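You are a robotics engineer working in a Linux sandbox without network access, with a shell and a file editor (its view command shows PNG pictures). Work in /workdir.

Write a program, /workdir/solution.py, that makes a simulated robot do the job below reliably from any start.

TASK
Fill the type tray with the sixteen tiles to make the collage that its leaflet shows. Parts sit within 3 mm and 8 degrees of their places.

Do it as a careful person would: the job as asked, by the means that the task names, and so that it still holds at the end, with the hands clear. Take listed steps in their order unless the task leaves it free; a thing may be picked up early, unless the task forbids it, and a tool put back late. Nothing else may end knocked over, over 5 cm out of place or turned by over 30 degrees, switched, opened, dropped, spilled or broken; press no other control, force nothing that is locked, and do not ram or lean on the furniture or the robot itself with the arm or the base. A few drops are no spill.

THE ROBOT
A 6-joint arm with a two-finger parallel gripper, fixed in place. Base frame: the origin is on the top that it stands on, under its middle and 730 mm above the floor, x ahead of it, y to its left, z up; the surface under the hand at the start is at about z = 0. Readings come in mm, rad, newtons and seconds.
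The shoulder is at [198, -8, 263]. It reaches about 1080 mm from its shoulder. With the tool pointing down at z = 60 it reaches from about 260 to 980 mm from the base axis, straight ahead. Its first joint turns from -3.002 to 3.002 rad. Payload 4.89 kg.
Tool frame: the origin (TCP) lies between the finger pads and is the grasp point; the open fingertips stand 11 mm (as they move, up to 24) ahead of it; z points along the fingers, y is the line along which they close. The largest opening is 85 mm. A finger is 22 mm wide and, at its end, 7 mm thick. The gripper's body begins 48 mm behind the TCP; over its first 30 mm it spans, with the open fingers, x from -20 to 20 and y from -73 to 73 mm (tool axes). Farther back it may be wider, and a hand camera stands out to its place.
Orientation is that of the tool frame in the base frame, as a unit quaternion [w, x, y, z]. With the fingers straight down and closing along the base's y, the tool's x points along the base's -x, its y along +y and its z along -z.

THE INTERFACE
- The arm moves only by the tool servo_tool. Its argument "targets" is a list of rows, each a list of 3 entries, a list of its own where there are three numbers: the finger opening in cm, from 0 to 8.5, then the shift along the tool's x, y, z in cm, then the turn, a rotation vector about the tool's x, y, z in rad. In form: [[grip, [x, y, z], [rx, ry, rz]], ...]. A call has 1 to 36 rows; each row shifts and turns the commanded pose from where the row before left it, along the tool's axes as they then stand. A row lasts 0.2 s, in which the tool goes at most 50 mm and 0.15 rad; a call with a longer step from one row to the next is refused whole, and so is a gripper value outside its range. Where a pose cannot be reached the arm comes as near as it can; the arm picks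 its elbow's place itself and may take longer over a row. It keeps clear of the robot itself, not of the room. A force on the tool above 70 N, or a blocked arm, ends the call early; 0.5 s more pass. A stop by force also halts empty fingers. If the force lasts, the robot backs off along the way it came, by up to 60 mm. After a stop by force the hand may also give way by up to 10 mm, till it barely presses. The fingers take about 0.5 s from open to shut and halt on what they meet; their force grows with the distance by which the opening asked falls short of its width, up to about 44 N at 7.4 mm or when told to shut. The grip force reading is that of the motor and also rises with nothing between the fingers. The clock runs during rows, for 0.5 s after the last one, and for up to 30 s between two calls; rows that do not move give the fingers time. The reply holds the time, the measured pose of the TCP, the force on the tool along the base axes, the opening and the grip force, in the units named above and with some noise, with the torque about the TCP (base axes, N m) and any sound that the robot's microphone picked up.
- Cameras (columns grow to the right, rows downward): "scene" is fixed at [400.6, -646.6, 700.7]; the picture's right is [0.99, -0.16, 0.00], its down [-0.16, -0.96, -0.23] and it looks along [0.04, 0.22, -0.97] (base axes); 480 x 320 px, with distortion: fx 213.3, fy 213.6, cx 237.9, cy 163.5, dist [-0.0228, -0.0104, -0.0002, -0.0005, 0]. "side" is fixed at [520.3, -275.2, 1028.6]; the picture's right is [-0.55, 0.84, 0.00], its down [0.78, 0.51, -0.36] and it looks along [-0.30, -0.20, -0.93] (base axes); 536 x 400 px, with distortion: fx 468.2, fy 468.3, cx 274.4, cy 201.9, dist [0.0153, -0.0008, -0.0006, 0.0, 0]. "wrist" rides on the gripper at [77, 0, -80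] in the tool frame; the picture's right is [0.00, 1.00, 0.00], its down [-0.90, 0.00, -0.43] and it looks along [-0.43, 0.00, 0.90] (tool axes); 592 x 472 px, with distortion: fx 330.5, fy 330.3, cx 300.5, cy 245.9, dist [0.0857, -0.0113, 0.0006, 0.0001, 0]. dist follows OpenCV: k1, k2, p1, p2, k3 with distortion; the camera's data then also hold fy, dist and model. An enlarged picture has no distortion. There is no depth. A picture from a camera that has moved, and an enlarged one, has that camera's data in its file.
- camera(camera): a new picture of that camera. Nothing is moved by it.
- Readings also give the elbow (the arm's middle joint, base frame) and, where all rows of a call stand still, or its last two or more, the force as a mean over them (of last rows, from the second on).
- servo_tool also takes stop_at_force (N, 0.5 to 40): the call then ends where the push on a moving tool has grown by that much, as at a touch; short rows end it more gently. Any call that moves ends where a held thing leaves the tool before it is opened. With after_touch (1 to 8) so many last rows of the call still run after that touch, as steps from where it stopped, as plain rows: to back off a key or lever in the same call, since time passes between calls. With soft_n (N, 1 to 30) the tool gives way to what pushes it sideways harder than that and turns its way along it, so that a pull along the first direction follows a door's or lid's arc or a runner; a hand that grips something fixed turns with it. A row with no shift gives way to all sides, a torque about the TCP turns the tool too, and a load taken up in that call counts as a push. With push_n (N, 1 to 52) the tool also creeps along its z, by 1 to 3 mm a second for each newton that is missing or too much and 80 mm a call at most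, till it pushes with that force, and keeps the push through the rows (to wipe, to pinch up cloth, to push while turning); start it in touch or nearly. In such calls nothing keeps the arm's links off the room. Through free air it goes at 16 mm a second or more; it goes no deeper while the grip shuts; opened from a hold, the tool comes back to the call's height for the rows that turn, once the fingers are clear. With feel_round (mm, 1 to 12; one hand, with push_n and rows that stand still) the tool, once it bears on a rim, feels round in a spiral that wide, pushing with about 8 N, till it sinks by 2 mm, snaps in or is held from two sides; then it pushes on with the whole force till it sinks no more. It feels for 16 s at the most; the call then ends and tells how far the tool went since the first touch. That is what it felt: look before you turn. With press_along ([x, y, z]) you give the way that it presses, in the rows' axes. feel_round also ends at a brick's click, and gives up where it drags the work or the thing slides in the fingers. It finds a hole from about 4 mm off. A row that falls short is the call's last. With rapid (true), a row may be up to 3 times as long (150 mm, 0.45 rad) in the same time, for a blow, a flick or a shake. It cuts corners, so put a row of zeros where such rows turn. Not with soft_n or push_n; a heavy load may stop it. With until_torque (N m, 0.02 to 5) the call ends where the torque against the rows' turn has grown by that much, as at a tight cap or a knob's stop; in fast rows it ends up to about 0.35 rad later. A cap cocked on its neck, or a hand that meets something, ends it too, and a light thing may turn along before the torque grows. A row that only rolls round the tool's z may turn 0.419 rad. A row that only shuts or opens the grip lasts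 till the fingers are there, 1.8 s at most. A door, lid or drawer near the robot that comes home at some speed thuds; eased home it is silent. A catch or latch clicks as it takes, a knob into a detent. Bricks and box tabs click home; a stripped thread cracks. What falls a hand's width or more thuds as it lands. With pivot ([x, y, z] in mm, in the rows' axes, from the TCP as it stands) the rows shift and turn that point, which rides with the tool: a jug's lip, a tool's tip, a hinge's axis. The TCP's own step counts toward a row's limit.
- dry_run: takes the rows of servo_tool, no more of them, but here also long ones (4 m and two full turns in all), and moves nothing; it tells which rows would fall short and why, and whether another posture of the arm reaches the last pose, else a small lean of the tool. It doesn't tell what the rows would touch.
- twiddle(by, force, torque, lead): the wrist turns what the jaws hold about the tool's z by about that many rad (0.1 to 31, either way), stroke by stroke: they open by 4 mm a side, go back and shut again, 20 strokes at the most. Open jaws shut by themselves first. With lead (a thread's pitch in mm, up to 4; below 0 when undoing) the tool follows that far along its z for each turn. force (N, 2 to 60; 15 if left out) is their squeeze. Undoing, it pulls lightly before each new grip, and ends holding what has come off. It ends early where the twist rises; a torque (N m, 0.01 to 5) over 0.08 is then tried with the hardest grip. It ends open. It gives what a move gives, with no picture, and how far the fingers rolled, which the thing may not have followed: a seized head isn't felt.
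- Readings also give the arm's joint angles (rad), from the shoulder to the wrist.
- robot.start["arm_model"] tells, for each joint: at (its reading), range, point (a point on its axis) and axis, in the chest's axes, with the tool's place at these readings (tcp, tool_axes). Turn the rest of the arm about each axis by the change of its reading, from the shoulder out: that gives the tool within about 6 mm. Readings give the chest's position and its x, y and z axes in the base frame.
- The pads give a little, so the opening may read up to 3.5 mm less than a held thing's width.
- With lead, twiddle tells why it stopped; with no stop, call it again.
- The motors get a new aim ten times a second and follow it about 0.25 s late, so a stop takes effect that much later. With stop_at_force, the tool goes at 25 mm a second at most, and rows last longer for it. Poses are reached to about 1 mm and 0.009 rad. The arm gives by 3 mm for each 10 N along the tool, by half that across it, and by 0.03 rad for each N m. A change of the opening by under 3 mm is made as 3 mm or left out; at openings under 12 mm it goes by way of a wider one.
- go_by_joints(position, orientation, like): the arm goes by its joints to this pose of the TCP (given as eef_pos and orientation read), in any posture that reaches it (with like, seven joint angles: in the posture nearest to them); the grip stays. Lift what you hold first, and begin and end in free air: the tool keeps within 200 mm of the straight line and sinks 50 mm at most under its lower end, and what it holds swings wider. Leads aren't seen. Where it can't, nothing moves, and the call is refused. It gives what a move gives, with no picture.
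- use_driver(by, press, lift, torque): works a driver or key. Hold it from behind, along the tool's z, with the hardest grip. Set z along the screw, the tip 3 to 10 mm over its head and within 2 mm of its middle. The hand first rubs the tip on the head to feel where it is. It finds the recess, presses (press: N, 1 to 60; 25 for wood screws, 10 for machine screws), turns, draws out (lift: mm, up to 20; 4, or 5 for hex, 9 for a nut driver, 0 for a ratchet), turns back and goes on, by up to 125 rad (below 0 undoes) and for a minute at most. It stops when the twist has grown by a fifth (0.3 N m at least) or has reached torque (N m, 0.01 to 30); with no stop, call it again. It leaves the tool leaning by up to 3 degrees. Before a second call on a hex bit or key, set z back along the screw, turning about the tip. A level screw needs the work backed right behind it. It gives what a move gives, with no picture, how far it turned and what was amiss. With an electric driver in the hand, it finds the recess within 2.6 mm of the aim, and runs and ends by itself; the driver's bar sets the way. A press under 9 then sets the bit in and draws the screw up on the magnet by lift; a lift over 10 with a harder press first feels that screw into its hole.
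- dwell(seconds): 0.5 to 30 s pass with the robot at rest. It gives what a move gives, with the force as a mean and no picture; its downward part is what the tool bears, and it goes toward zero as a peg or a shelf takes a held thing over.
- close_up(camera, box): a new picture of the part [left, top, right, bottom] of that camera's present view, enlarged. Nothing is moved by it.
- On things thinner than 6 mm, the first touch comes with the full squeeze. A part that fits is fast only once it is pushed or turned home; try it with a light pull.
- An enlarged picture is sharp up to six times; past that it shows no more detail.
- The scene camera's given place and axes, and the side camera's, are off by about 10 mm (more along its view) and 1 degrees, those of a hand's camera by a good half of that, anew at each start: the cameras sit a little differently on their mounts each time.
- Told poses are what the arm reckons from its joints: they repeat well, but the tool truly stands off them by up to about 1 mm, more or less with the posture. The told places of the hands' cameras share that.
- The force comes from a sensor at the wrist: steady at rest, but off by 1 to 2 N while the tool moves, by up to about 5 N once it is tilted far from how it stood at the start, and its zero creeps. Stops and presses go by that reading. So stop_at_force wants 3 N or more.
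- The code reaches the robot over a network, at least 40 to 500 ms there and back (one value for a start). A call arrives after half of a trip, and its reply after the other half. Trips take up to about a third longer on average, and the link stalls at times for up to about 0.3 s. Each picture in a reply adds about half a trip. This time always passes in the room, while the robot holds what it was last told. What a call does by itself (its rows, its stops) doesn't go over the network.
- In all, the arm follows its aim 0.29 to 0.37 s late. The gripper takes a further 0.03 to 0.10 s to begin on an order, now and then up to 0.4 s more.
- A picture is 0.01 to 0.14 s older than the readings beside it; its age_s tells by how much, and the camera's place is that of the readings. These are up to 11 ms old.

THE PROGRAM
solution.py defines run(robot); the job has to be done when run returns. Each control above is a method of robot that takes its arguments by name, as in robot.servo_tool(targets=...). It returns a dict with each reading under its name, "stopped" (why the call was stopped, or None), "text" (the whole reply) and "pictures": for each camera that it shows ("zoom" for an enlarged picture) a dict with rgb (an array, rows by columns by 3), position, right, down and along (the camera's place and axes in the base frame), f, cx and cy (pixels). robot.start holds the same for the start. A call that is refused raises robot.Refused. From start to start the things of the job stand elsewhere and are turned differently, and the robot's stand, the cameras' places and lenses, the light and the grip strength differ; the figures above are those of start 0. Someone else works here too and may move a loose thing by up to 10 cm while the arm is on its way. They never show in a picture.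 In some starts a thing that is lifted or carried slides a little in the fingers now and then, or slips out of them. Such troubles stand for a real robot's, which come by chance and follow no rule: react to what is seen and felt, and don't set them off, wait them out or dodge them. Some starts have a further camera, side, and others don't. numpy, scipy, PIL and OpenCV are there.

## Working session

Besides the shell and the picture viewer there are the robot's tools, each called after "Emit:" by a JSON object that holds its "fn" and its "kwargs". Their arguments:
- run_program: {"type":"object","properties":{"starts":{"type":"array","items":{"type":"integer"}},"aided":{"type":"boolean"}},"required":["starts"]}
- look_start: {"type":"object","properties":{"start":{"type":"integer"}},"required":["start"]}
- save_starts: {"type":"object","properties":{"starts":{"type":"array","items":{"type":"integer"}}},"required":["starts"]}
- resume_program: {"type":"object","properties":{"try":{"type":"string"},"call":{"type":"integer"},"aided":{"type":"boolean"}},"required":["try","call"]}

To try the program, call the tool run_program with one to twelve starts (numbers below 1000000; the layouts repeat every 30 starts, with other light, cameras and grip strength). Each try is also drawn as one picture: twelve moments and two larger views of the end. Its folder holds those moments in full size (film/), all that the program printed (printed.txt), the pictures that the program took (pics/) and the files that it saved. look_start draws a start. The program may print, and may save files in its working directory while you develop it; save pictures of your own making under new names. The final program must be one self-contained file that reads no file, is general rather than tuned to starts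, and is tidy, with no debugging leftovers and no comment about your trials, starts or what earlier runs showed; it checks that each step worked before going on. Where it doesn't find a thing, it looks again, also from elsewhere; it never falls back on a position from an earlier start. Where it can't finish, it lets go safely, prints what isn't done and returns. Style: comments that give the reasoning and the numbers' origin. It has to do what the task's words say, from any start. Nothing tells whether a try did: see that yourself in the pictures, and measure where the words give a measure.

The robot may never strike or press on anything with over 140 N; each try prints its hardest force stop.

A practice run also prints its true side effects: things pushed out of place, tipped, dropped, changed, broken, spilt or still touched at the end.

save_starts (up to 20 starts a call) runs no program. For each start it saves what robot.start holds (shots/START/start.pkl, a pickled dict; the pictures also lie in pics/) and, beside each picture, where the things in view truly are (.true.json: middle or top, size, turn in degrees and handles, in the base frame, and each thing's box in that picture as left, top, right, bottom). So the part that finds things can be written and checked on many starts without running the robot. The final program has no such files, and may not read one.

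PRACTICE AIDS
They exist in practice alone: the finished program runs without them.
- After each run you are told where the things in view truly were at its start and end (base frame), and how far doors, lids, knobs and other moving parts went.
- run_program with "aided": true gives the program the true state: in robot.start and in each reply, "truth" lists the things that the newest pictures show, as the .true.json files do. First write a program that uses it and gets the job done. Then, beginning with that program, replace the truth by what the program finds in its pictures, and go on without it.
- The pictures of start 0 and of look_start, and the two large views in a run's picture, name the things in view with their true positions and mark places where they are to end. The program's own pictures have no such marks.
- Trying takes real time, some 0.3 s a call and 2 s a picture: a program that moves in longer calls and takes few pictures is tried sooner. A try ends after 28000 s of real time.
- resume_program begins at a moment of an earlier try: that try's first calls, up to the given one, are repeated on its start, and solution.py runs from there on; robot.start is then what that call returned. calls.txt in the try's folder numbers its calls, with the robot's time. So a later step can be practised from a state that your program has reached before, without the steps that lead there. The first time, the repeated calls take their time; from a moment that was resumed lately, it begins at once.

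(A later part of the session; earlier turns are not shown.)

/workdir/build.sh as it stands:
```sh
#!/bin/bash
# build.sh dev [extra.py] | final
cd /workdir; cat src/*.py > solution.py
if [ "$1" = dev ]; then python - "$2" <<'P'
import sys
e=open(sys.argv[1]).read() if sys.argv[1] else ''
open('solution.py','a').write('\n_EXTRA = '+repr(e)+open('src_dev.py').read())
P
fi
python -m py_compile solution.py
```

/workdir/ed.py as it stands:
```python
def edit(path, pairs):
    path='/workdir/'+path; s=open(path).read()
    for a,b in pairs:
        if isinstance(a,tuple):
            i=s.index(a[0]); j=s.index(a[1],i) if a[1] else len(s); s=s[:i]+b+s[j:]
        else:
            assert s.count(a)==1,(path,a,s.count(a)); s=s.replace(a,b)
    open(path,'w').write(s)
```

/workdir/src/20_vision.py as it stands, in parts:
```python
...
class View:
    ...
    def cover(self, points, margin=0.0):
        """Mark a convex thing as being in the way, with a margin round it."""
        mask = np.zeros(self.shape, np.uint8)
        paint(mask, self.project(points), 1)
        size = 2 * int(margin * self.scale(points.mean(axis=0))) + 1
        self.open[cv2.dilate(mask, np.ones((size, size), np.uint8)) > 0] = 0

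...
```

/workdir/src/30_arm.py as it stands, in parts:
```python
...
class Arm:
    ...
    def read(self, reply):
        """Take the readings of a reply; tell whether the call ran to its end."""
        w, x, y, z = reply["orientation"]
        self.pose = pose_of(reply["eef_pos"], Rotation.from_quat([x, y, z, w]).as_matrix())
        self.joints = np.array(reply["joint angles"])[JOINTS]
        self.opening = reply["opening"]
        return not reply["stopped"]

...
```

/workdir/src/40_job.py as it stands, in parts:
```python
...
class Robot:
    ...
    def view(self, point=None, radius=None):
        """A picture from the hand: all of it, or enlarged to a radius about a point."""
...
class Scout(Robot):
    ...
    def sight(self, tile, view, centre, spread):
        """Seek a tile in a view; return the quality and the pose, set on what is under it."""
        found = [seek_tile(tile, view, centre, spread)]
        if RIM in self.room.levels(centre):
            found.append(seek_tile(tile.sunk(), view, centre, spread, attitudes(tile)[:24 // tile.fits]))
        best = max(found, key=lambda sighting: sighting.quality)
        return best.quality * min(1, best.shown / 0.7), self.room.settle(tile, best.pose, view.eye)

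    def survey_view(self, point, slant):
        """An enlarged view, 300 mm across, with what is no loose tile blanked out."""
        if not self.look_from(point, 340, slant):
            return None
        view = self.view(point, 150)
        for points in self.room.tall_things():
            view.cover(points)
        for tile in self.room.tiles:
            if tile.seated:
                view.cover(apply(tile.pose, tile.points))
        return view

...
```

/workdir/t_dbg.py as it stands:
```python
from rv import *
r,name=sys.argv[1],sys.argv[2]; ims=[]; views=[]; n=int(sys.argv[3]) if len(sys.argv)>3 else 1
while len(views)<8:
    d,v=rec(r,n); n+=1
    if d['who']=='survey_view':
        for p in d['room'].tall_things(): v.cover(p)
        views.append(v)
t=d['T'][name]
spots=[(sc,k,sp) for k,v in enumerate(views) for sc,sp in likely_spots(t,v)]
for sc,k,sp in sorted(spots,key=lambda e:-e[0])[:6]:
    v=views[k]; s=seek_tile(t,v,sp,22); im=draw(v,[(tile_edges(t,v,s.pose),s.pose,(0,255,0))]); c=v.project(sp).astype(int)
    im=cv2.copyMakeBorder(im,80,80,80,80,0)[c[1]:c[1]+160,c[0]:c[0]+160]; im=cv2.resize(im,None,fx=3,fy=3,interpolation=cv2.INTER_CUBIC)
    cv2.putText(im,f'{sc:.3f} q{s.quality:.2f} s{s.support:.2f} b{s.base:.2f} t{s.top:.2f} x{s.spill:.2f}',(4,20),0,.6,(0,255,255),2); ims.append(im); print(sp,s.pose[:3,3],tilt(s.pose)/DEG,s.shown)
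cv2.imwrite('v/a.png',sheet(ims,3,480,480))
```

View /workdir/v/a.png

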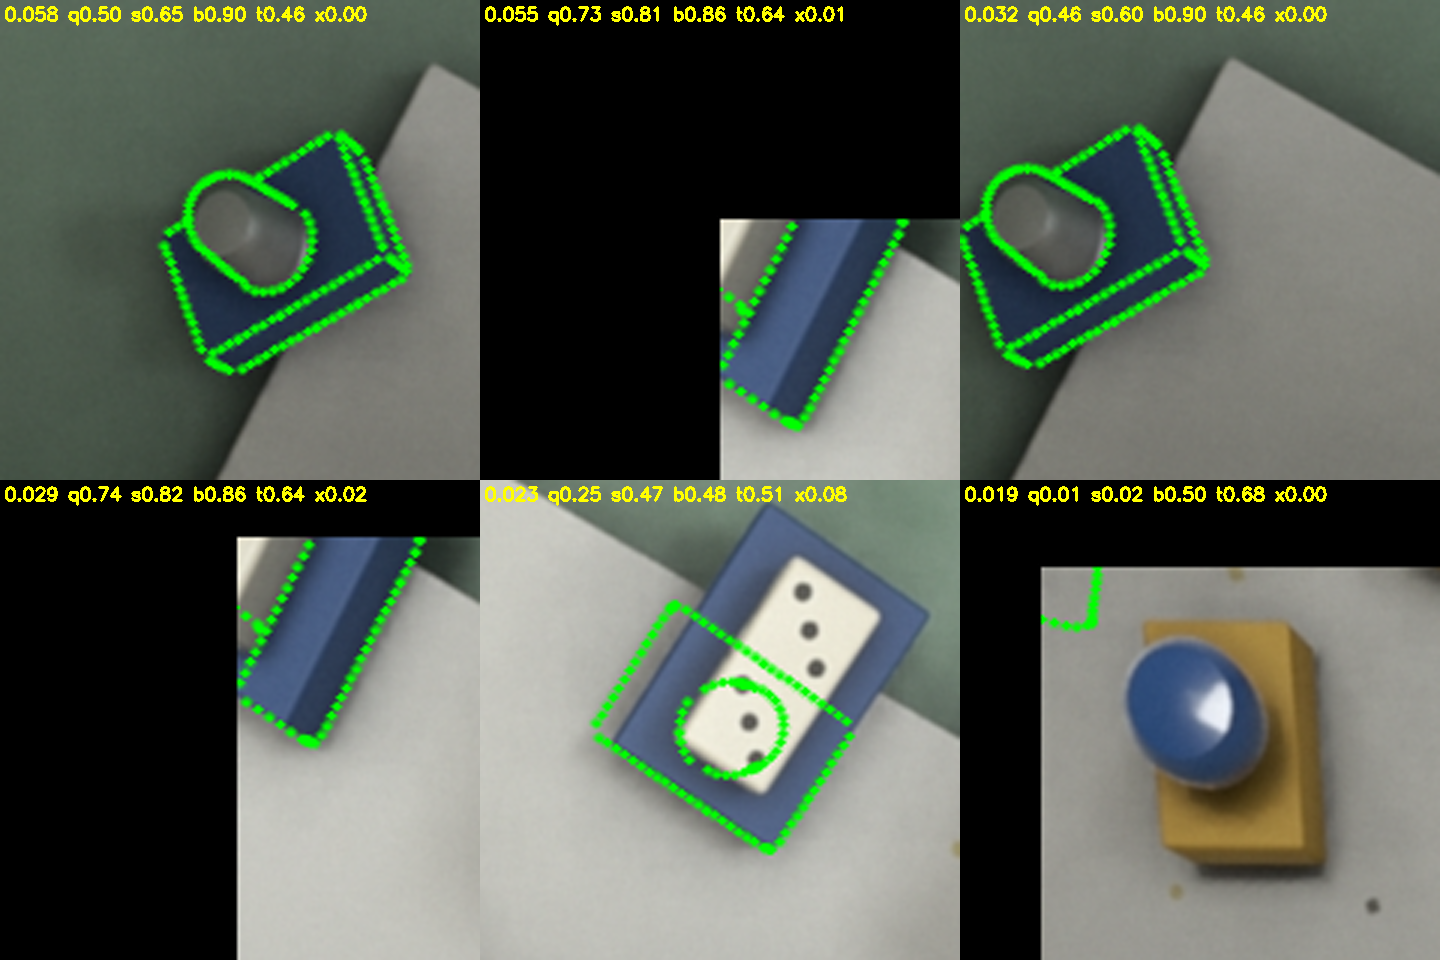

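```bash
cd /workdir && python - <<'E'
exec(open('/workdir/ed.py').read())
edit('src/40_job.py',[
("best.quality * min(1, best.shown / 0.7)","best.quality * best.shown ** 2"),
("            view.cover(points)\n","            view.cover(points[points[:, 2] > 40])  # a tile at their foot stays in view\n"),
])
edit('t_survey.py',[("v.cover(p)","v.cover(p[p[:,2]>40])")]); edit('t_dbg.py',[("v.cover(p)","v.cover(p[p[:,2]>40])")])
E
./build.sh dev && python t_survey.py 9
```

```text
9 0 23s worst good [(0.5, 'blue thimble'), (0.54, 'pink knob'), (0.59, 'cream cog')] top bad [(0.45, 'cream die'), (0.45, 'yellow knob')] []
```

Emit:
{"fn": "run_program", "kwargs": {"starts": [0,2,5]}}

```text
start 0: the program ran to its end; ended at 416 s after 188 calls; force stops 0; side effects: none; picture: runs/010_start0/film.png
truly, at the start (base frame, mm): type tray middle [311.0, -450.0, 25.0], turned -90.0 degrees; teal cog tile middle [257.0, -623.0, 26.0], turned -33.0 degrees; cream cork tile middle [115.0, -430.0, 17.0], turned 178.0 degrees; red domino tile middle [328.0, -771.0, 25.0], turned 87.0 degrees; blue thimble tile middle [187.0, -832.0, 25.0], turned -129.0 degrees; black star tile middle [435.0, -791.0, 26.0], turned -79.0 degrees; pink knob tile middle [468.0, -720.0, 28.0], turned -91.0 degrees; yellow bobbin tile middle [322.0, -245.0, 27.0], turned 10.0 degrees; black finial tile middle [265.0, -55.0, 20.0], turned 176.0 degrees; green reel tile middle [348.0, -155.0, 30.0], turned 149.0 degrees; cream die tile middle [448.0, -483.0, 27.0], turned 162.0 degrees; teal nut tile middle [295.0, -178.0, 26.0], turned -176.0 degrees; blue domino tile middle [150.0, -305.0, 25.0], turned 176.0 degrees; red thimble tile middle [397.0, -670.0, 29.0], turned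 -126.0 degrees; cream cog tile middle [98.0, -495.0, 14.0], turned -53.0 degrees; yellow knob tile middle [394.0, -267.0, 28.0], turned 117.0 degrees
truly, at the end (base frame, mm): type tray middle [311.0, -450.0, 25.0], turned -90.0 degrees; teal cog tile middle [360.0, -361.0, 40.0], turned -179.0 degrees; cream cork tile middle [360.0, -402.0, 43.0], turned 90.0 degrees; red domino tile middle [360.0, -450.0, 39.0], turned -90.0 degrees; blue thimble tile middle [360.0, -498.0, 43.0], turned 90.0 degrees; black star tile middle [360.0, -539.0, 40.0], turned -90.0 degrees; pink knob tile middle [468.0, -720.0, 28.0], turned -91.0 degrees; yellow bobbin tile middle [322.0, -245.0, 27.0], turned 10.0 degrees; black finial tile middle [189.0, -690.0, 32.0], turned -180.0 degrees; green reel tile middle [318.0, -481.0, 44.0], turned 90.0 degrees; cream die tile middle [318.0, -513.0, 41.0], turned 90.0 degrees; teal nut tile middle [318.0, -545.0, 40.0], turned -90.0 degrees; blue domino tile middle [150.0, -305.0, 25.0], turned 176.0 degrees; red thimble tile middle [397.0, -670.0, 29.0], turned -126.0 degrees; cream cog tile middle [98.0, -495.0, 14.0], turned -53.0 degrees; yellow knob tile middle [394.0, -267.0, 28.0], turned 117.0 degrees
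Stopped: the tray is not to be found.
Not in the tray: black finial, yellow bobbin, pink knob, pink bobbin, yellow knob, cream cog, red thimble, blue domino
real 389s cpu 58s robot 416s pics 51

start 2: the program ran to its end; ended at 186 s after 83 calls; force stops 0; side effects: none; picture: runs/010_start2/film.png
truly, at the start (base frame, mm): type tray middle [344.0, -458.0, 25.0], turned -86.0 degrees; teal cog tile middle [192.0, -636.0, 26.0], turned -60.0 degrees; cream cork tile middle [114.0, -624.0, 21.0], turned 156.0 degrees; red domino tile middle [321.0, -723.0, 25.0], turned 65.0 degrees; blue thimble tile middle [116.0, -343.0, 17.0], turned 170.0 degrees; black star tile middle [364.0, -633.0, 26.0], turned -13.0 degrees; pink knob tile middle [490.0, -803.0, 21.0], turned 171.0 degrees; yellow bobbin tile middle [301.0, -143.0, 27.0], turned 110.0 degrees; black finial tile middle [222.0, -117.0, 32.0], turned -19.0 degrees; green reel tile middle [515.0, -145.0, 14.0], turned -72.0 degrees; cream die tile middle [293.0, -212.0, 27.0], turned 92.0 degrees; teal nut tile middle [447.0, -222.0, 26.0], turned 152.0 degrees; blue domino tile middle [260.0, -279.0, 25.0], turned 28.0 degrees; red thimble tile middle [430.0, -692.0, 29.0], turned -109.0 degrees; cream cog tile middle [170.0, -528.0, 26.0], turned -171.0 degrees; yellow knob tile middle [421.0, -162.0, 28.0], turned -102.0 degrees
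truly, at the end (base frame, mm): type tray middle [344.0, -458.0, 25.0], turned -86.0 degrees; teal cog tile middle [192.0, -636.0, 26.0], turned -60.0 degrees; cream cork tile middle [114.0, -624.0, 21.0], turned 156.0 degrees; red domino tile middle [321.0, -723.0, 25.0], turned 65.0 degrees; blue thimble tile middle [116.0, -343.0, 17.0], turned 171.0 degrees; black star tile middle [399.0, -543.0, 40.0], turned -86.0 degrees; pink knob tile middle [490.0, -803.0, 21.0], turned 171.0 degrees; yellow bobbin tile middle [301.0, -143.0, 27.0], turned 110.0 degrees; black finial tile middle [222.0, -117.0, 32.0], turned -19.0 degrees; green reel tile middle [515.0, -145.0, 14.0], turned -72.0 degrees; cream die tile middle [293.0, -212.0, 27.0], turned 92.0 degrees; teal nut tile middle [447.0, -222.0, 26.0], turned 152.0 degrees; blue domino tile middle [260.0, -279.0, 25.0], turned 29.0 degrees; red thimble tile middle [430.0, -692.0, 29.0], turned -109.0 degrees; cream cog tile middle [170.0, -528.0, 26.0], turned -171.0 degrees; yellow knob tile middle [421.0, -162.0, 28.0], turned -102.0 degrees
Stopped: there is no place to set the blue thimble tile down.
Not in the tray: blue thimble, red domino, cream cork, teal cog, teal nut, cream die, green reel, black finial, yellow bobbin, pink knob, pink bobbin, yellow knob, cream cog, red thimble, blue domino
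real 179s cpu 41s robot 186s pics 24

start 5: the program ran to its end; ended at 1061 s after 885 calls; force stops 0; side effects: none; picture: runs/010_start5/film.png
truly, at the start (base frame, mm): type tray middle [261.0, -450.0, 25.0], turned -90.0 degrees; teal cog tile middle [170.0, -805.0, 26.0], turned 109.0 degrees; cream cork tile middle [163.0, -720.0, 29.0], turned 163.0 degrees; red domino tile middle [441.0, -772.0, 19.0], turned 86.0 degrees; blue thimble tile middle [56.0, -555.0, 17.0], turned 117.0 degrees; black star tile middle [366.0, -695.0, 26.0], turned -33.0 degrees; pink knob tile middle [302.0, -700.0, 28.0], turned -78.0 degrees; yellow bobbin tile middle [371.0, -227.0, 27.0], turned 34.0 degrees; black finial tile middle [192.0, -88.0, 32.0], turned 132.0 degrees; green reel tile middle [236.0, -223.0, 30.0], turned -17.0 degrees; cream die tile middle [392.0, -296.0, 27.0], turned 119.0 degrees; teal nut tile middle [281.0, -153.0, 26.0], turned 84.0 degrees; blue domino tile middle [113.0, -307.0, 25.0], turned -38.0 degrees; red thimble tile middle [287.0, -755.0, 29.0], turned 97.0 degrees; cream cog tile middle [75.0, -488.0, 21.0], turned 115.0 degrees; yellow knob tile middle [393.0, -160.0, 28.0], turned 115.0 degrees
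truly, at the end (base frame, mm): type tray middle [261.0, -450.0, 25.0], turned -90.0 degrees; teal cog tile middle [310.0, -361.0, 40.0], turned 0.0 degrees; cream cork tile middle [311.0, -402.0, 43.0], turned -90.0 degrees; red domino tile middle [310.0, -450.0, 39.0], turned -90.0 degrees; blue thimble tile middle [310.0, -498.0, 43.0], turned -90.0 degrees; black star tile middle [311.0, -539.0, 40.0], turned -90.0 degrees; pink knob tile middle [268.0, -355.0, 42.0], turned 180.0 degrees; yellow bobbin tile middle [268.0, -400.0, 41.0], turned -90.0 degrees; black finial tile middle [268.0, -444.0, 46.0], turned 0.0 degrees; green reel tile middle [268.0, -481.0, 44.0], turned -90.0 degrees; cream die tile middle [268.0, -512.0, 41.0], turned 90.0 degrees; teal nut tile middle [268.0, -545.0, 40.0], turned 90.0 degrees; blue domino tile middle [113.0, -307.0, 25.0], turned -38.0 degrees; red thimble tile middle [287.0, -755.0, 29.0], turned 97.0 degrees; cream cog tile middle [75.0, -488.0, 21.0], turned 115.0 degrees; yellow knob tile middle [228.0, -488.0, 42.0], turned -90.0 degrees
Stopped: the cream cog tile does not get into its pocket.
Not in the tray: cream cog, red thimble, blue domino
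real 1033s cpu 184s robot 1061s pics 153
```

```bash
cd /workdir; sed -n '/^== /,$p' runs/010_start0/log.txt | cut -c1-170; echo; sed -n '/^== /,$p' runs/010_start2/log.txt | cut -c1-170
```

```text
== black star [436.0 -791.2 12.0 y-78.3 t0.0]
110 approach black star ang 90 pitch 0 base 00 spare 20 lean 0
110 sight #18 black star q 0.79 [435.8 -790.8 12.0 y-78.5 t0.0]
120 take True w 22.4 open 23.7
124 track_tray #19 True [320.6 -449.8 36.6 y-89.9 t0.0] sup 0.69
124 measure_load #20 True q0.53(s0.68 b0.82 t0.51 x0.00) best 0.60 d [-0.2   0.35  0.05] [ 1.34  2.39 -0.21]
133 lower_in True first 0.8 [-0.04 -0.02  1.44] [ 0.18  0.26 -0.26] F [-0.4  3.3  4.1]
137 sits #21 black star True q0.41(s0.47 b0.86 t0.60 x0.00) [-0.42 -0.37 -0.  ] [  [1.92, 1.74, 1.69, 1.77]
137 fit_in black star seated=True
== blue thimble [188.4 -825.6 10.0 y52.1 t24.1]
145 approach blue thimble ang 90 pitch 20 base 00 spare 20 lean 14
145 sight #22 blue thimble q 0.62 [188.4 -825.8 10.1 y51.8 t24.5]
154 take True w 17.9 open 17.2
161 track_tray #23 True [320.5 -449.8 36.4 y-89.8 t0.0] sup 0.68
161 measure_load #24 True q0.54(s0.84 b0.79 t0.38 x0.00) best 0.57 d [ 0.23 -0.17 -0.75] [-1.45  2.23 -0.74]
168 lower_in True first 8.9 [0.17 0.09 1.12] [ 0.05 -0.13 -0.1 ] F [-0.3 -0.8  1.2]
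172 sits #25 blue thimble True q0.52(s0.74 b0.86 t0.40 x0.00) [-0.19 -0.62  0.  ] [  
172 fit_in blue thimble seated=True
== red domino [328.6 -771.1 12.0 y87.1 t0.0]
181 approach red domino ang 90 pitch 0 base 00 spare 20 lean 0
181 sight #26 red domino q 0.72 [328.8 -771.0 12.0 y87.2 t0.0]
190 take True w 19.6 open 20.0
197 track_tray #27 True [320.4 -449.8 36.5 y-89.9 t0.1] sup 0.74
197 measure_load #28 True q0.82(s0.87 b0.92 t0.63 x0.00) d [-0.32  0.11 -1.38] [0.62 2.74 0.43]
204 lower_in True first 9.8 [ 0.19 -0.28  0.2 ] [ 0.19 -0.29  0.19] F [ 0.4 -0.5  0.8]
208 sits #29 red domino True q0.80(s0.83 b0.92 t0.75 x0.00) [-0.32 -0.26  0.  ] [- 
208 fit_in red domino seated=True
== cream cork [115.7 -430.3 0.0 y-2.0 t0.0]
214 approach cream cork ang 90 pitch 0 base 00 spare 20 lean 0
214 sight #30 cream cork q 0.76 [115.2 -429.9 0.0 y-2.1 t0.0]
223 take True w 18.9 open 18.3
228 track_tray #31 True [320.7 -449.8 36.5 y-89.9 t0.2] sup 0.77
228 measure_load #32 True q0.83(s0.91 b0.90 t0.60 x0.00) d [ 0.61 -0.    0.19] [ 0.1  -0.08  0.15]
235 lower_in True first 10.6 [-0.1  -0.69 -0.65] [-0.06 -0.31 -0.12] F [-0.7 -0.4  0.1]
239 sits #33 cream cork True q0.78(s0.81 b0.91 t0.92 x0.00) [-0.51 -0.72  0.  ] [  
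239 fit_in cream cork seated=True
== teal cog [257.8 -622.8 12.0 y56.8 t0.0]
246 approach teal cog ang 90 pitch 0 base 00 spare 20 lean 0
246 sight #34 teal cog q 0.68 [257.8 -622.3 12.0 y56.8 t0.0]
255 take True w 13.9 open 14.0
262 track_tray #35 True [320.3 -449.7 36.6 y-89.9 t0.2] sup 0.82
262 measure_load #36 True q0.60(s0.88 b0.90 t0.37 x0.00) d [-0.15 -0.08 -0.42] [-0.45  0.06 -0.33]
268 lower_in True first 9.8 [0.06 0.5  0.18] [-0.06 -0.2   0.19] F [-0.1  0.2  0.2]
273 sits #37 teal cog True q0.84(s0.89 b0.91 t0.66 x0.00) [-0.04  0.21 -0.  ] [- 
273 fit_in teal cog seated=True
== teal nut [295.8 -178.0 12.0 y4.2 t0.0]
277 approach teal nut ang 180 pitch 20 base 00 spare 20 lean 20
277 sight #38 teal nut q 0.72 [295.1 -177.9 12.0 y4.0 t0.0]
286 take True w 20.0 open 21.6
292 track_tray #39 True [320.1 -449.2 36.4 y-89.7 t0.1] sup 0.79
292 measure_load #40 True q0.83(s0.91 b0.88 t0.62 x0.00) d [-0.2  -0.39  0.1 ] [ 0.19  0.57 -0.07]
298 lower_in True first 10.2 [ 0.47 -0.19 -0.19] [ 0.17 -0.08  0.14] F [-0.9  0.3  1. ]
302 sits #41 teal nut True q0.87(s0.91 b0.91 t0.72 x0.00) [ 0.34 -0.31  0.  ] [  [2.54, 2.3]
302 fit_in teal nut seated=True
== cream die [448.6 -482.8 12.0 y162.4 t0.0]
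306 approach cream die ang 90 pitch 0 base 00 spare 20 lean 0
306 sight #42 cream die q 0.84 [448.8 -482.7 12.0 y162.6 t0.0]
315 take True w 16.6 open 16.8
320 track_tray #43 True [320.6 -450.2 36.1 y-89.9 t0.1] sup 0.66
320 measure_load #44 True q0.63(s0.95 b0.87 t0.36 x0.00) d [-0.42 -0.09 -0.31] [-0.15 -0.01  0.09]
326 lower_in True first 10.6 [ 0.18  0.12 -0.55] [-0.06 -0.05 -0.  ] F [-0.9  0.4  1.4]
330 sits #45 cream die True q0.65(s0.85 b0.79 t0.51 x0.00) [-0.13  0.23  0.  ] [- 
330 fit_in cream die seated=True
== green reel [348.7 -154.8 12.0 y59.5 t0.0]
336 approach green reel ang 90 pitch 10 base 00 spare 20 lean 10
336 sight #46 green reel q 0.71 [348.5 -155.0 12.0 y59.6 t0.0]
345 take True w 19.9 open 20.0
350 track_tray #47 True [320.4 -450.1 36.2 y-89.9 t0.1] sup 0.77
350 measure_load #48 True q0.67(s0.74 b0.87 t0.74 x0.02) d [-0.38 -0.05 -0.32] [-0.37 -0.55 -0.11]
356 lower_in True first 10.4 [ 0.26  0.03 -0.38] [ 0.06 -0.01 -0.12] F [-0.8  0.   1.3]
360 sits #49 green reel True q0.66(s0.70 b0.90 t0.84 x0.00) [-0.03 -0.23  0.  ] [  
360 fit_in green reel seated=True
== black finial [265.5 -54.6 -0.0 y85.4 t0.0]
360 approach None
377 approach black finial ang 300 pitch 40 base 00 spare 20 lean 40
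377 sight #50 black finial q 0.73 [264.7 -54.0 0.0 y85.5 t0.0]
387 take True w 17.6 open 17.6
389 measure_load #51 True q0.65(s0.76 b0.78 t0.62 x0.00) d [-1.18 -0.57  0.5 ] [-1.4   1.43 -0.29]
404 set_down black finial [189.9 -690.1 12.7 y90.1 t0.2]
404 route NO [204.1 -737.1 153.7 y121.0 t9.6]
404 route NO [197.5 -740.8 152.8 y121.2 t13.2]
404 route NO [174.1 -750.2 147.7 y91.8 t13.5]
404 route NO [223.8 -710.6 157.0 y150.5 t5.7]
404 route NO [167.9 -753.7 144.9 y92.4 t17.1]
404 route NO [216.9 -714.2 158.0 y150.5 t9.3]
404 route NO [206.3 -717.6 159.1 y120.4 t7.8]
404 route NO [141.8 -746.2 140.8 y62.3 t16.7]
404 route NO [227.9 -677.5 156.9 y-179.7 t4.3]
404 route NO [229.4 -740.8 146.6 y120.3 t7.8]
404 route NO [208.0 -762.2 140.5 y122.8 t18.8]
404 route NO [136.0 -749.6 136.3 y63.0 t20.2]
404 look_from NO [ 189.94 -690.07   28.34]
404 route NO [224.9 -733.1 280.4 y120.3 t13.8]
404 route NO [224.9 -733.1 280.4 y120.3 t13.8]
404 route NO [198.7 -744.8 280.4 y90.3 t13.8]
404 route NO [241.8 -709.8 280.4 y150.3 t13.8]
404 route NO [198.7 -744.8 280.4 y90.3 t13.8]
404 route NO [241.8 -709.8 280.4 y150.3 t13.8]
404 route NO [170.2 -741.9 280.4 y60.3 t13.8]
404 route NO [244.7 -681.3 280.4 y-179.7 t13.8]
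404 route NO [170.2 -741.9 280.4 y60.3 t13.8]
404 route NO [244.7 -681.3 280.4 y-179.7 t13.8]
404 route NO [271.2 -686.8 273.3 y117.3 t17.3]
404 route NO [177.5 -685.6 286.1 y120.8 t4.1]
404 look_from NO [ 189.94 -690.07   28.34]
404 route NO [137.2 -720.6 279.1 y122.4 t15.8]
404 route NO [112.4 -732.5 270.8 y94.6 t22.6]
404 route NO [153.2 -697.2 283.7 y150.9 t8.9]
404 route NO [158.5 -733.1 280.9 y122.6 t14.5]
404 route NO [85.6 -729.8 261.0 y66.2 t28.2]
404 route NO [156.2 -668.6 283.3 y-179.9 t6.5]
404 route NO [133.2 -744.8 274.1 y94.0 t20.4]
404 route NO [174.8 -709.8 285.2 y151.3 t7.7]
404 route NO [94.2 -733.1 264.1 y123.0 t25.9]
404 route NO [177.5 -685.6 286.1 y120.8 t4.1]
404 route NO [63.8 -713.2 252.3 y35.5 t32.0]
404 route NO [145.4 -642.6 278.1 y-150.9 t12.2]
404 look_from NO [ 189.94 -690.07   28.34]
404 route NO [355.5 -493.1 278.3 y120.3 t13.8]
404 route NO [355.5 -493.1 278.3 y120.3 t13.8]
404 route NO [329.3 -504.8 278.3 y90.3 t13.8]
404 route NO [372.3 -469.8 278.3 y150.3 t13.8]
404 route NO [329.3 -504.8 278.3 y90.3 t13.8]
404 route NO [372.3 -469.8 278.3 y150.3 t13.8]
404 route NO [300.7 -501.9 278.3 y60.3 t13.8]
404 route NO [375.2 -441.3 278.3 y-179.7 t13.8]
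404 route NO [300.7 -501.9 278.3 y60.3 t13.8]
404 route NO [375.2 -441.3 278.3 y-179.7 t13.8]
404 route NO [399.9 -448.7 271.5 y117.3 t17.3]
404 route NO [309.8 -447.5 284.3 y120.8 t4.1]
404 look_from NO [ 320.45 -450.07   36.23]
404 route NO [322.9 -437.4 284.2 y120.3 t1.2]
404 route NO [309.8 -447.5 284.3 y120.8 t4.1]
404 route NO [296.7 -449.2 283.4 y91.3 t7.7]
404 route NO [339.9 -414.5 281.2 y149.4 t7.2]
404 route NO [355.5 -429.0 281.2 y119.4 t7.3]
404 route NO [283.9 -459.5 281.7 y91.9 t11.2]
404 route NO [326.8 -424.3 283.2 y149.9 t3.7]
404 route NO [268.5 -446.8 279.0 y62.6 t14.6]
404 route NO [343.2 -386.6 275.2 y178.1 t14.1]
404 route NO [329.3 -440.3 284.2 y90.3 t1.2]
404 route NO [372.3 -406.5 275.2 y148.1 t14.2]
404 route NO [255.8 -457.1 275.9 y63.3 t17.6]
404 look_from NO [ 320.45 -450.07   36.23]
404 route NO [325.1 -547.1 264.8 y124.5 t25.1]
404 route NO [311.3 -537.3 268.6 y124.4 t22.9]
404 route NO [299.3 -558.2 258.8 y93.2 t27.9]
404 route NO [341.4 -524.7 272.2 y154.0 t20.5]
404 route NO [355.5 -554.3 258.9 y123.3 t27.9]
404 route NO [285.7 -548.4 261.6 y94.1 t26.7]
404 route NO [327.4 -514.7 275.9 y153.3 t17.6]
404 route NO [270.9 -554.9 255.9 y60.3 t28.8]
404 route NO [343.9 -496.9 279.0 y-177.4 t14.6]
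404 route NO [329.3 -565.6 255.9 y90.4 t28.8]
404 route NO [372.3 -531.8 264.9 y154.5 t25.0]
404 route NO [257.6 -545.0 256.9 y62.0 t28.6]
404 look_from NO [ 320.45 -450.07   36.23]
404 route NO [416.9 -492.1 261.2 y116.2 t24.7]
404 route NO [416.9 -493.1 261.0 y116.2 t24.8]
404 route NO [391.6 -503.8 268.0 y86.7 t20.0]
404 route NO [433.2 -468.8 256.7 y147.4 t27.7]
404 route NO [391.6 -504.8 267.8 y86.7 t20.1]
404 route NO [433.2 -469.8 256.6 y147.5 t27.8]
404 route NO [364.0 -500.8 275.4 y58.1 t13.9]
404 route NO [436.0 -440.2 255.8 y-179.7 t28.8]
404 route NO [364.0 -501.9 275.2 y58.1 t14.2]
404 route NO [436.0 -441.3 255.9 y-179.6 t28.8]
404 route NO [399.9 -448.7 271.5 y117.3 t17.3]
404 route NO [398.4 -536.1 255.8 y118.8 t28.5]
404 look_from NO [ 320.45 -450.07   36.23]
!! find_tile: Stuck the tray is not to be found

== black star [364.5 -632.5 12.0 y-13.4 t0.0]
118 approach black star ang 90 pitch 0 base 00 spare 20 lean 0
118 sight #18 black star q 0.77 [364.5 -633.3 12.0 y-13.5 t0.0]
128 take True w 22.4 open 23.5
132 track_tray #19 True [353.0 -456.8 36.7 y-86.2 t0.1] sup 0.65
132 measure_load #20 True q0.50(s0.66 b0.74 t0.53 x0.00) best 0.60 d [-0.62 -0.21 -0.92] [-0.21  2.17 -0.09]
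140 lower_in True first 10.8 [ 0.42 -0.16 -0.76] [-0.08  0.07  0.13] F [ 0.3  0.8 -0.3]
144 sits #21 black star True q0.50(s0.58 b0.78 t0.63 x0.00) [-0.23  0.08  0.  ] [- [1.99, 1.83, 1.8, 1.78]
144 fit_in black star seated=True
== blue thimble [116.5 -343.2 0.0 y170.5 t0.0]
150 approach blue thimble ang 90 pitch 10 base 00 spare 20 lean 10
150 sight #22 blue thimble q 0.52 [116.0 -343.3 12.3 y170.1 t2.1]
150 take False 
150 approach None
155 approach blue thimble ang 90 pitch -170 base 10 spare 20 lean 12
155 sight #23 blue thimble q 0.52 [116.4 -343.3 12.3 y170.2 t2.2]
165 take True w 43.0 open 43.2
167 measure_load #24 True q0.50(s0.80 b0.54 t0.50 x0.00) best 0.55 d [0.67 0.07 2.34] [-0.44  0.57 -0.53]
!! set_down: Stuck there is no place to set the blue thimble tile down
!! set_down: Stuck there is no place to set the blue thimble tile down
```

```bash
cd /workdir && sed -n '/^== /,$p' runs/010_start5/log.txt | grep -v -E "track_tray|take True|fit_in" | uniq -f3 -c | cut -c5-160 | head -150; python - <<'E'
import numpy as np
np.set_printoptions(precision=2,suppress=True)
for s in (0,5):
    e=np.loadtxt(f'/workdir/runs/010_start{s}/err.txt'); e=e[e[:,0]==1]
    for lo,hi in ((0,3),(3,12),(12,99)):
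        k=e[(e[:,1]>lo)&(e[:,1]<=hi),2:]; print(s,lo,hi,len(k),k.mean(0),k.std(0))
E
```

```text
  1 == black star [366.9 -694.5 12.0 y-32.2 t0.0]
  1 97 approach black star ang 90 pitch 0 base 00 spare 20 lean 0
  1 97 sight #17 black star q 0.77 [366.7 -695.0 12.0 y-32.8 t0.0]
  1 !! take: Upset the grip did not take
  1 110 sight #18 black star q 0.33 [367.8 -645.2 35.0 y147.2 t91.6]
  1 110 approach None
  1 117 approach black star ang 0 pitch -70 base 10 spare 20 lean 22
  1 117 sight #19 black star q 0.18 [366.8 -613.1 40.2 y-89.9 t100.7]
  1 !! take: Upset the tile is not where it was
  1 121 look_from NO [ 128.54 -105.56   12.  ]
  1 147 sight #27 black star q 0.30 [380.3 -626.7 12.0 y-35.1 t0.0]
  1 147 sight #27 black star q 0.16 [200.5 -71.3 33.0 y-36.2 t71.6]
  1 147 sight #27 black star q 0.32 [380.6 -626.9 12.0 y-33.2 t0.0]
  1 147 sight #27 blue thimble q 0.02 [53.7 -561.3 8.1 y130.9 t20.7]
  1 147 sight #27 blue thimble q 0.43 [56.8 -554.6 0.0 y117.4 t0.0]
  1 147 sight #27 blue thimble q 0.21 [385.5 -159.0 34.8 y50.1 t94.4]
  1 147 sight #27 blue thimble q 0.29 [113.2 -315.1 27.4 y-127.3 t94.4]
  1 147 sight #27 blue thimble q 0.31 [121.9 -304.9 26.6 y-124.3 t84.4]
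  1 147 sight #27 red domino q 0.82 [435.6 -771.4 9.1 y86.2 t24.8]
  1 147 sight #27 cream cork q 0.63 [163.8 -719.6 12.0 y163.3 t0.0]
  1 147 sight #27 teal cog q 0.77 [170.9 -804.2 12.0 y18.3 t0.0]
  1 147 sight #27 teal nut q 0.72 [280.2 -153.4 12.0 y84.4 t0.0]
  1 147 sight #27 cream die q 0.29 [448.9 -777.5 25.2 y-90.1 t56.0]
  1 147 sight #27 cream die q 0.20 [294.9 -701.4 34.5 y94.6 t61.5]
  1 147 sight #27 cream die q 0.66 [391.7 -295.3 12.0 y118.9 t0.0]
  1 147 sight #27 green reel q 0.25 [235.3 -222.6 12.0 y73.3 t0.0]
  1 147 sight #27 green reel q 0.13 [235.5 -222.4 12.0 y-16.9 t0.0]
  1 147 sight #27 green reel q 0.25 [235.4 -222.6 12.0 y73.3 t0.0]
  1 147 sight #27 green reel q 0.14 [235.5 -222.4 12.0 y-17.0 t0.0]
  1 147 sight #27 black finial q 0.05 [400.2 -629.5 26.5 y-103.6 t66.6]
  1 147 sight #27 black finial q 0.49 [190.6 -88.3 12.0 y42.3 t0.0]
  1 147 sight #27 black finial q 0.17 [389.7 -630.1 21.0 y53.2 t24.7]
  1 147 sight #27 yellow bobbin q 0.78 [370.8 -227.2 12.0 y34.1 t0.0]
  1 147 sight #27 pink knob q 0.78 [302.5 -699.8 12.0 y11.9 t0.0]
  1 147 sight #27 pink bobbin q 0.68 [292.7 -249.7 12.0 y90.0 t0.0]
  1 147 sight #27 yellow knob q 0.29 [365.9 -206.9 27.0 y102.9 t73.5]
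  1 147 sight #27 yellow knob q 0.25 [365.0 -233.4 20.2 y124.0 t23.0]
  1 147 sight #27 yellow knob q 0.64 [392.7 -160.1 12.0 y115.3 t0.0]
  1 147 sight #27 cream cog q 0.73 [79.6 -487.8 8.8 y28.0 t19.7]
  1 147 sight #27 red thimble q 0.77 [287.3 -755.1 12.0 y97.2 t0.0]
  1 147 sight #27 blue domino q 0.73 [112.5 -306.6 12.0 y141.9 t0.0]
  1 147 survey missing ['green reel']
  1 171 sight #28 black star q 0.35 [394.7 -636.2 25.0 y138.1 t96.5]
  1 171 approach None
  1 184 approach black star ang 270 pitch -40 base 11 spare 20 lean 56
  1 184 sight #29 black star q 0.69 [380.5 -626.7 12.0 y-33.8 t0.0]
  1 184 take False 
  1 195 approach black star ang 90 pitch 0 base 00 spare 20 lean 0
  1 195 sight #30 black star q 0.72 [380.4 -626.7 12.0 y-33.8 t0.0]
  1 208 measure_load #32 True q0.55(s0.64 b0.74 t0.67 x0.00) best 0.65 d [ 0.21 -0.18 -2.08] [-0.24  5.18 -0.06]
  1 214 lower_in True first 9.3 [0.46 0.08 0.74] [-0.36 -0.09  0.07] F [-0.7  0.6  3. ]
  1 218 sits #33 black star True q0.62(s0.72 b0.74 t0.66 x0.00) [-0.16  0.01  0.  ] [- [2.12, 1.98, 1.96, 2.01]
  1 == blue thimble [56.8 -554.6 0.0 y117.4 t0.0]
  1 225 approach blue thimble ang 90 pitch 0 base 00 spare 20 lean 0
  1 225 sight #34 blue thimble q 0.49 [55.9 -554.2 0.0 y116.9 t0.0]
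  1 240 measure_load #36 True q0.60(s0.77 b0.89 t0.48 x0.00) d [-0.76 -0.09  0.27] [-0.72  0.49 -0.1 ]
  1 246 lower_in True first 10.6 [ 0.03  0.07 -0.57] [-0.22 -0.23  0.09] F [0.1 0.1 0.5]
  1 250 sits #37 blue thimble True q0.54(s0.82 b0.91 t0.35 x0.00) [-0.33 -0.23  0.  ] [  
  1 == red domino [435.6 -771.4 9.1 y86.2 t24.8]
  1 258 approach red domino ang 180 pitch 20 base 00 spare 20 lean 5
  1 258 sight #38 red domino q 0.80 [436.9 -771.4 7.5 y86.3 t20.3]
  1 279 measure_load #40 True q0.85(s0.89 b0.91 t0.76 x0.00) d [ 0.01 -0.65 -0.33] [-2.15 -0.07 -0.18]
  1 285 lower_in True first 9.4 [-0.17 -0.31  0.56] [-0.02  0.02 -0.17] F [1.  1.2 1.8]
  1 289 sits #41 red domino True q0.89(s0.93 b0.92 t0.85 x0.00) [-0.09 -0.37  0.  ] [  
  1 == cream cork [163.8 -719.6 12.0 y163.3 t0.0]
  1 297 approach cream cork ang 90 pitch 0 base 00 spare 20 lean 0
  1 297 sight #42 cream cork q 0.79 [163.6 -719.7 12.0 y163.5 t0.0]
  1 310 measure_load #44 True q0.82(s0.87 b0.92 t0.90 x0.01) d [-0.22 -0.14 -0.27] [-0.58 -0.58 -0.24]
  1 317 lower_in True first 1.1 [-0.21  0.31  0.73] [-0.25 -0.13 -0.17] F [-3.3 -0.4  2.1]
  1 321 sits #45 cream cork True q0.86(s0.90 b0.92 t0.91 x0.00) [-0.39  0.28  0.  ] [  
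  1 == teal cog [170.9 -804.2 12.0 y18.3 t0.0]
  1 327 approach teal cog ang 90 pitch 0 base 00 spare 20 lean 0
  1 327 sight #46 teal cog q 0.77 [170.6 -804.8 12.0 y18.6 t0.0]
  1 341 measure_load #48 True q0.62(s0.86 b0.88 t0.42 x0.00) d [-0.28 -0.03  0.42] [-0.1  -0.22 -0.01]
  1 347 lower_in True first 9.6 [-0.2   0.03  0.42] [ 0.2  -0.01  0.31] F [-0.5  0.3  0.5]
  1 351 sits #49 teal cog True q0.81(s0.86 b0.90 t0.68 x0.00) [ 0.21 -0.27  0.  ] [- 
  1 == teal nut [280.2 -153.4 12.0 y84.4 t0.0]
  1 357 approach teal nut ang 180 pitch 30 base 00 spare 20 lean 30
  1 357 sight #50 teal nut q 0.84 [280.7 -152.9 12.0 y84.3 t0.0]
  1 370 measure_load #52 True q0.72(s0.76 b0.90 t0.68 x0.00) d [-0.24 -0.36 -0.2 ] [-1.26  0.56  0.27]
  1 375 lower_in True first 10.2 [ 0.12  0.03 -0.19] [-0.12  0.15 -0.15] F [0.6 0.5 3.9]
  1 379 sits #53 teal nut True q0.91(s0.96 b0.90 t0.74 x0.00) [0.11 0.24 0.  ] [-0.  [2.6, 2.41]
  1 == cream die [391.7 -295.3 12.0 y118.9 t0.0]
  1 384 approach cream die ang 90 pitch 0 base 00 spare 20 lean 0
  1 384 sight #54 cream die q 0.75 [392.0 -295.8 12.0 y119.1 t0.0]
  1 396 measure_load #56 True q0.71(s0.92 b0.87 t0.48 x0.00) d [ 0.17 -0.06 -0.85] [-0.08 -0.42  0.07]
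  1 401 lower_in True first 10.8 [-0.31 -0.24 -0.8 ] [-0.11  0.06  0.16] F [-0.4  0.5  1.8]
  1 405 sits #57 cream die True q0.61(s0.81 b0.74 t0.53 x0.00) [-0.33 -0.31  0.  ] [- 
  1 == green reel None
  1 409 look_from NO [ 128.54 -105.56   12.  ]
  1 435 sight #65 green reel q 0.53 [235.6 -222.1 12.0 y73.1 t0.0]
  1 435 sight #65 green reel q 0.63 [235.0 -223.3 12.0 y72.9 t0.0]
  1 435 sight #65 black finial q 0.18 [190.6 -88.6 12.0 y43.1 t0.0]
  1 435 sight #65 yellow bobbin q 0.05 [229.5 -197.5 41.4 y-82.8 t61.7]
  1 435 sight #65 yellow bobbin q 0.77 [370.0 -227.3 12.0 y33.9 t0.0]
  1 435 sight #65 pink knob q 0.67 [302.5 -699.8 12.0 y12.0 t0.0]
  1 435 sight #65 pink bobbin q 0.76 [292.1 -250.3 12.0 y90.2 t0.0]
  1 435 sight #65 yellow knob q 0.76 [392.0 -160.3 12.0 y115.3 t0.0]
  1 435 sight #65 cream cog q 0.82 [79.4 -488.1 8.7 y27.7 t19.4]
  1 435 sight #65 red thimble q 0.69 [287.0 -754.8 12.0 y97.4 t0.0]
  1 435 sight #65 blue domino q 0.81 [112.5 -306.5 12.0 y142.0 t0.0]
  1 435 survey missing ['black finial']
  1 435 find_tile green reel [235.0 -223.3 12.0 y72.9 t0.0]
  1 450 approach green reel ang 90 pitch 20 base 00 spare 20 lean 20
  1 450 sight #66 green reel q 0.79 [236.2 -222.4 12.0 y73.2 t0.0]
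  1 463 measure_load #68 True q0.87(s0.93 b0.88 t0.85 x0.00) d [ 0.68  0.01 -1.73] [-0.    0.3  -0.11]
  1 468 lower_in True first 10.5 [ 0.13 -0.01 -0.46] [0.14 0.25 0.04] F [0.8 0.3 0.1]
  1 472 sits #69 green reel True q0.83(s0.88 b0.89 t0.89 x0.00) [ 0.24 -0.08  0.  ] [  
  1 == black finial None
  1 476 look_from NO [ 128.54 -105.56   12.  ]
  1 502 sight #77 yellow bobbin q 0.12 [396.0 -155.3 12.0 y25.4 t0.0]
  1 502 sight #77 yellow bobbin q 0.76 [370.2 -226.9 12.0 y33.9 t0.0]
  1 502 sight #77 pink knob q 0.68 [302.4 -699.4 12.0 y12.1 t0.0]
  1 502 sight #77 pink bobbin q 0.75 [292.3 -250.0 12.0 y90.2 t0.0]
  1 502 sight #77 yellow knob q 0.80 [392.0 -160.0 12.0 y115.1 t0.0]
  1 502 sight #77 cream cog q 0.85 [79.0 -488.2 8.8 y27.8 t19.6]
  1 502 sight #77 red thimble q 0.69 [286.9 -754.5 12.0 y97.5 t0.0]
  1 502 sight #77 blue domino q 0.81 [112.3 -306.6 12.0 y142.0 t0.0]
  1 502 survey missing ['black finial']
  1 513 look_from NO [-36.96   8.71  12.  ]
  1 513 reaches NO [-128.4 -292.8 236.1 y24.8 t27.9]
  1 513 reaches NO [-136.1 -265.1 239.9 y-7.1 t25.6]
  1 513 reaches NO [-108.0 -313.4 236.0 y57.9 t28.3]
  1 513 reaches NO [-84.6 -311.8 242.9 y22.6 t23.8]
  1 513 reaches NO [-39.1 -294.5 253.9 y23.9 t16.1]
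  1 513 reaches NO [-129.0 -237.8 246.4 y-37.2 t21.6]
  1 513 reaches NO [-80.4 -321.4 239.7 y90.2 t26.7]
  1 513 reaches NO [-91.9 -284.8 250.1 y-6.7 t19.0]
  1 513 reaches NO [-64.2 -331.7 237.5 y53.6 t27.0]
  1 513 reaches NO [-45.9 -267.0 260.4 y-4.7 t9.7]
  1 513 reaches NO [-19.5 -314.4 246.4 y52.8 t21.6]
  1 513 reaches NO [-166.6 -331.0 198.4 y20.9 t42.8]
  1 513 look_from NO [ -35.95 -221.28   12.  ]
  1 513 reaches NO [-126.1 -406.3 243.4 y31.6 t25.0]
  1 513 reaches NO [-132.6 -379.7 233.8 y2.5 t29.8]
  1 513 reaches NO [-106.6 -425.4 253.0 y59.4 t18.8]
  1 513 reaches NO [-128.3 -434.2 246.2 y30.7 t23.2]
  1 513 reaches NO [-124.3 -352.8 226.9 y-29.4 t32.6]
  1 513 reaches NO [-79.3 -432.0 260.1 y87.6 t11.9]
  1 513 reaches NO [-83.6 -414.3 257.2 y29.0 t15.3]
  1 513 reaches NO [-135.1 -406.8 239.7 y0.2 t26.7]
  1 513 reaches NO [-108.7 -454.2 253.7 y59.7 t18.3]
  1 513 reaches NO [-169.3 -393.3 218.0 y35.8 t36.7]
  1 513 reaches NO [-103.5 -332.8 224.4 y-63.9 t33.3]
  1 513 reaches NO [-51.5 -424.3 262.7 y116.7 t6.8]
  1 513 look_from NO [ -34.95 -451.28   12.  ]
  1 513 reaches NO [-125.1 -636.3 243.4 y31.6 t25.0]
  1 513 reaches NO [-131.6 -609.7 233.8 y2.5 t29.8]
  1 513 reaches NO [-105.6 -655.4 253.0 y59.4 t18.8]
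  1 513 reaches NO [-127.3 -664.2 246.2 y30.7 t23.2]
0 0 3 28 [ 0.05 -0.08  0.05 -0.03  0.01 -0.02] [0.38 0.26 0.38 0.15 0.15 0.16]
0 3 12 43 [ 0.01 -0.05 -0.9  -0.01 -0.01  0.01] [0.38 0.44 6.01 0.16 0.13 0.15]
0 12 99 27 [-0.06 -0.13  0.2  -0.06  0.    0.03] [0.6  0.42 0.47 0.16 0.15 0.14]
5 0 3 47 [-0.01  0.05  0.07 -0.   -0.01 -0.  ] [0.41 0.25 0.34 0.12 0.16 0.17]
5 3 12 125 [-0.01  0.1   0.03 -0.01  0.01  0.01] [0.47 0.35 0.48 0.14 0.16 0.17]
5 12 99 58 [-0.08 -0.02  0.09 -0.    0.   -0.01] [0.49 0.35 0.6  0.15 0.16 0.16]
```

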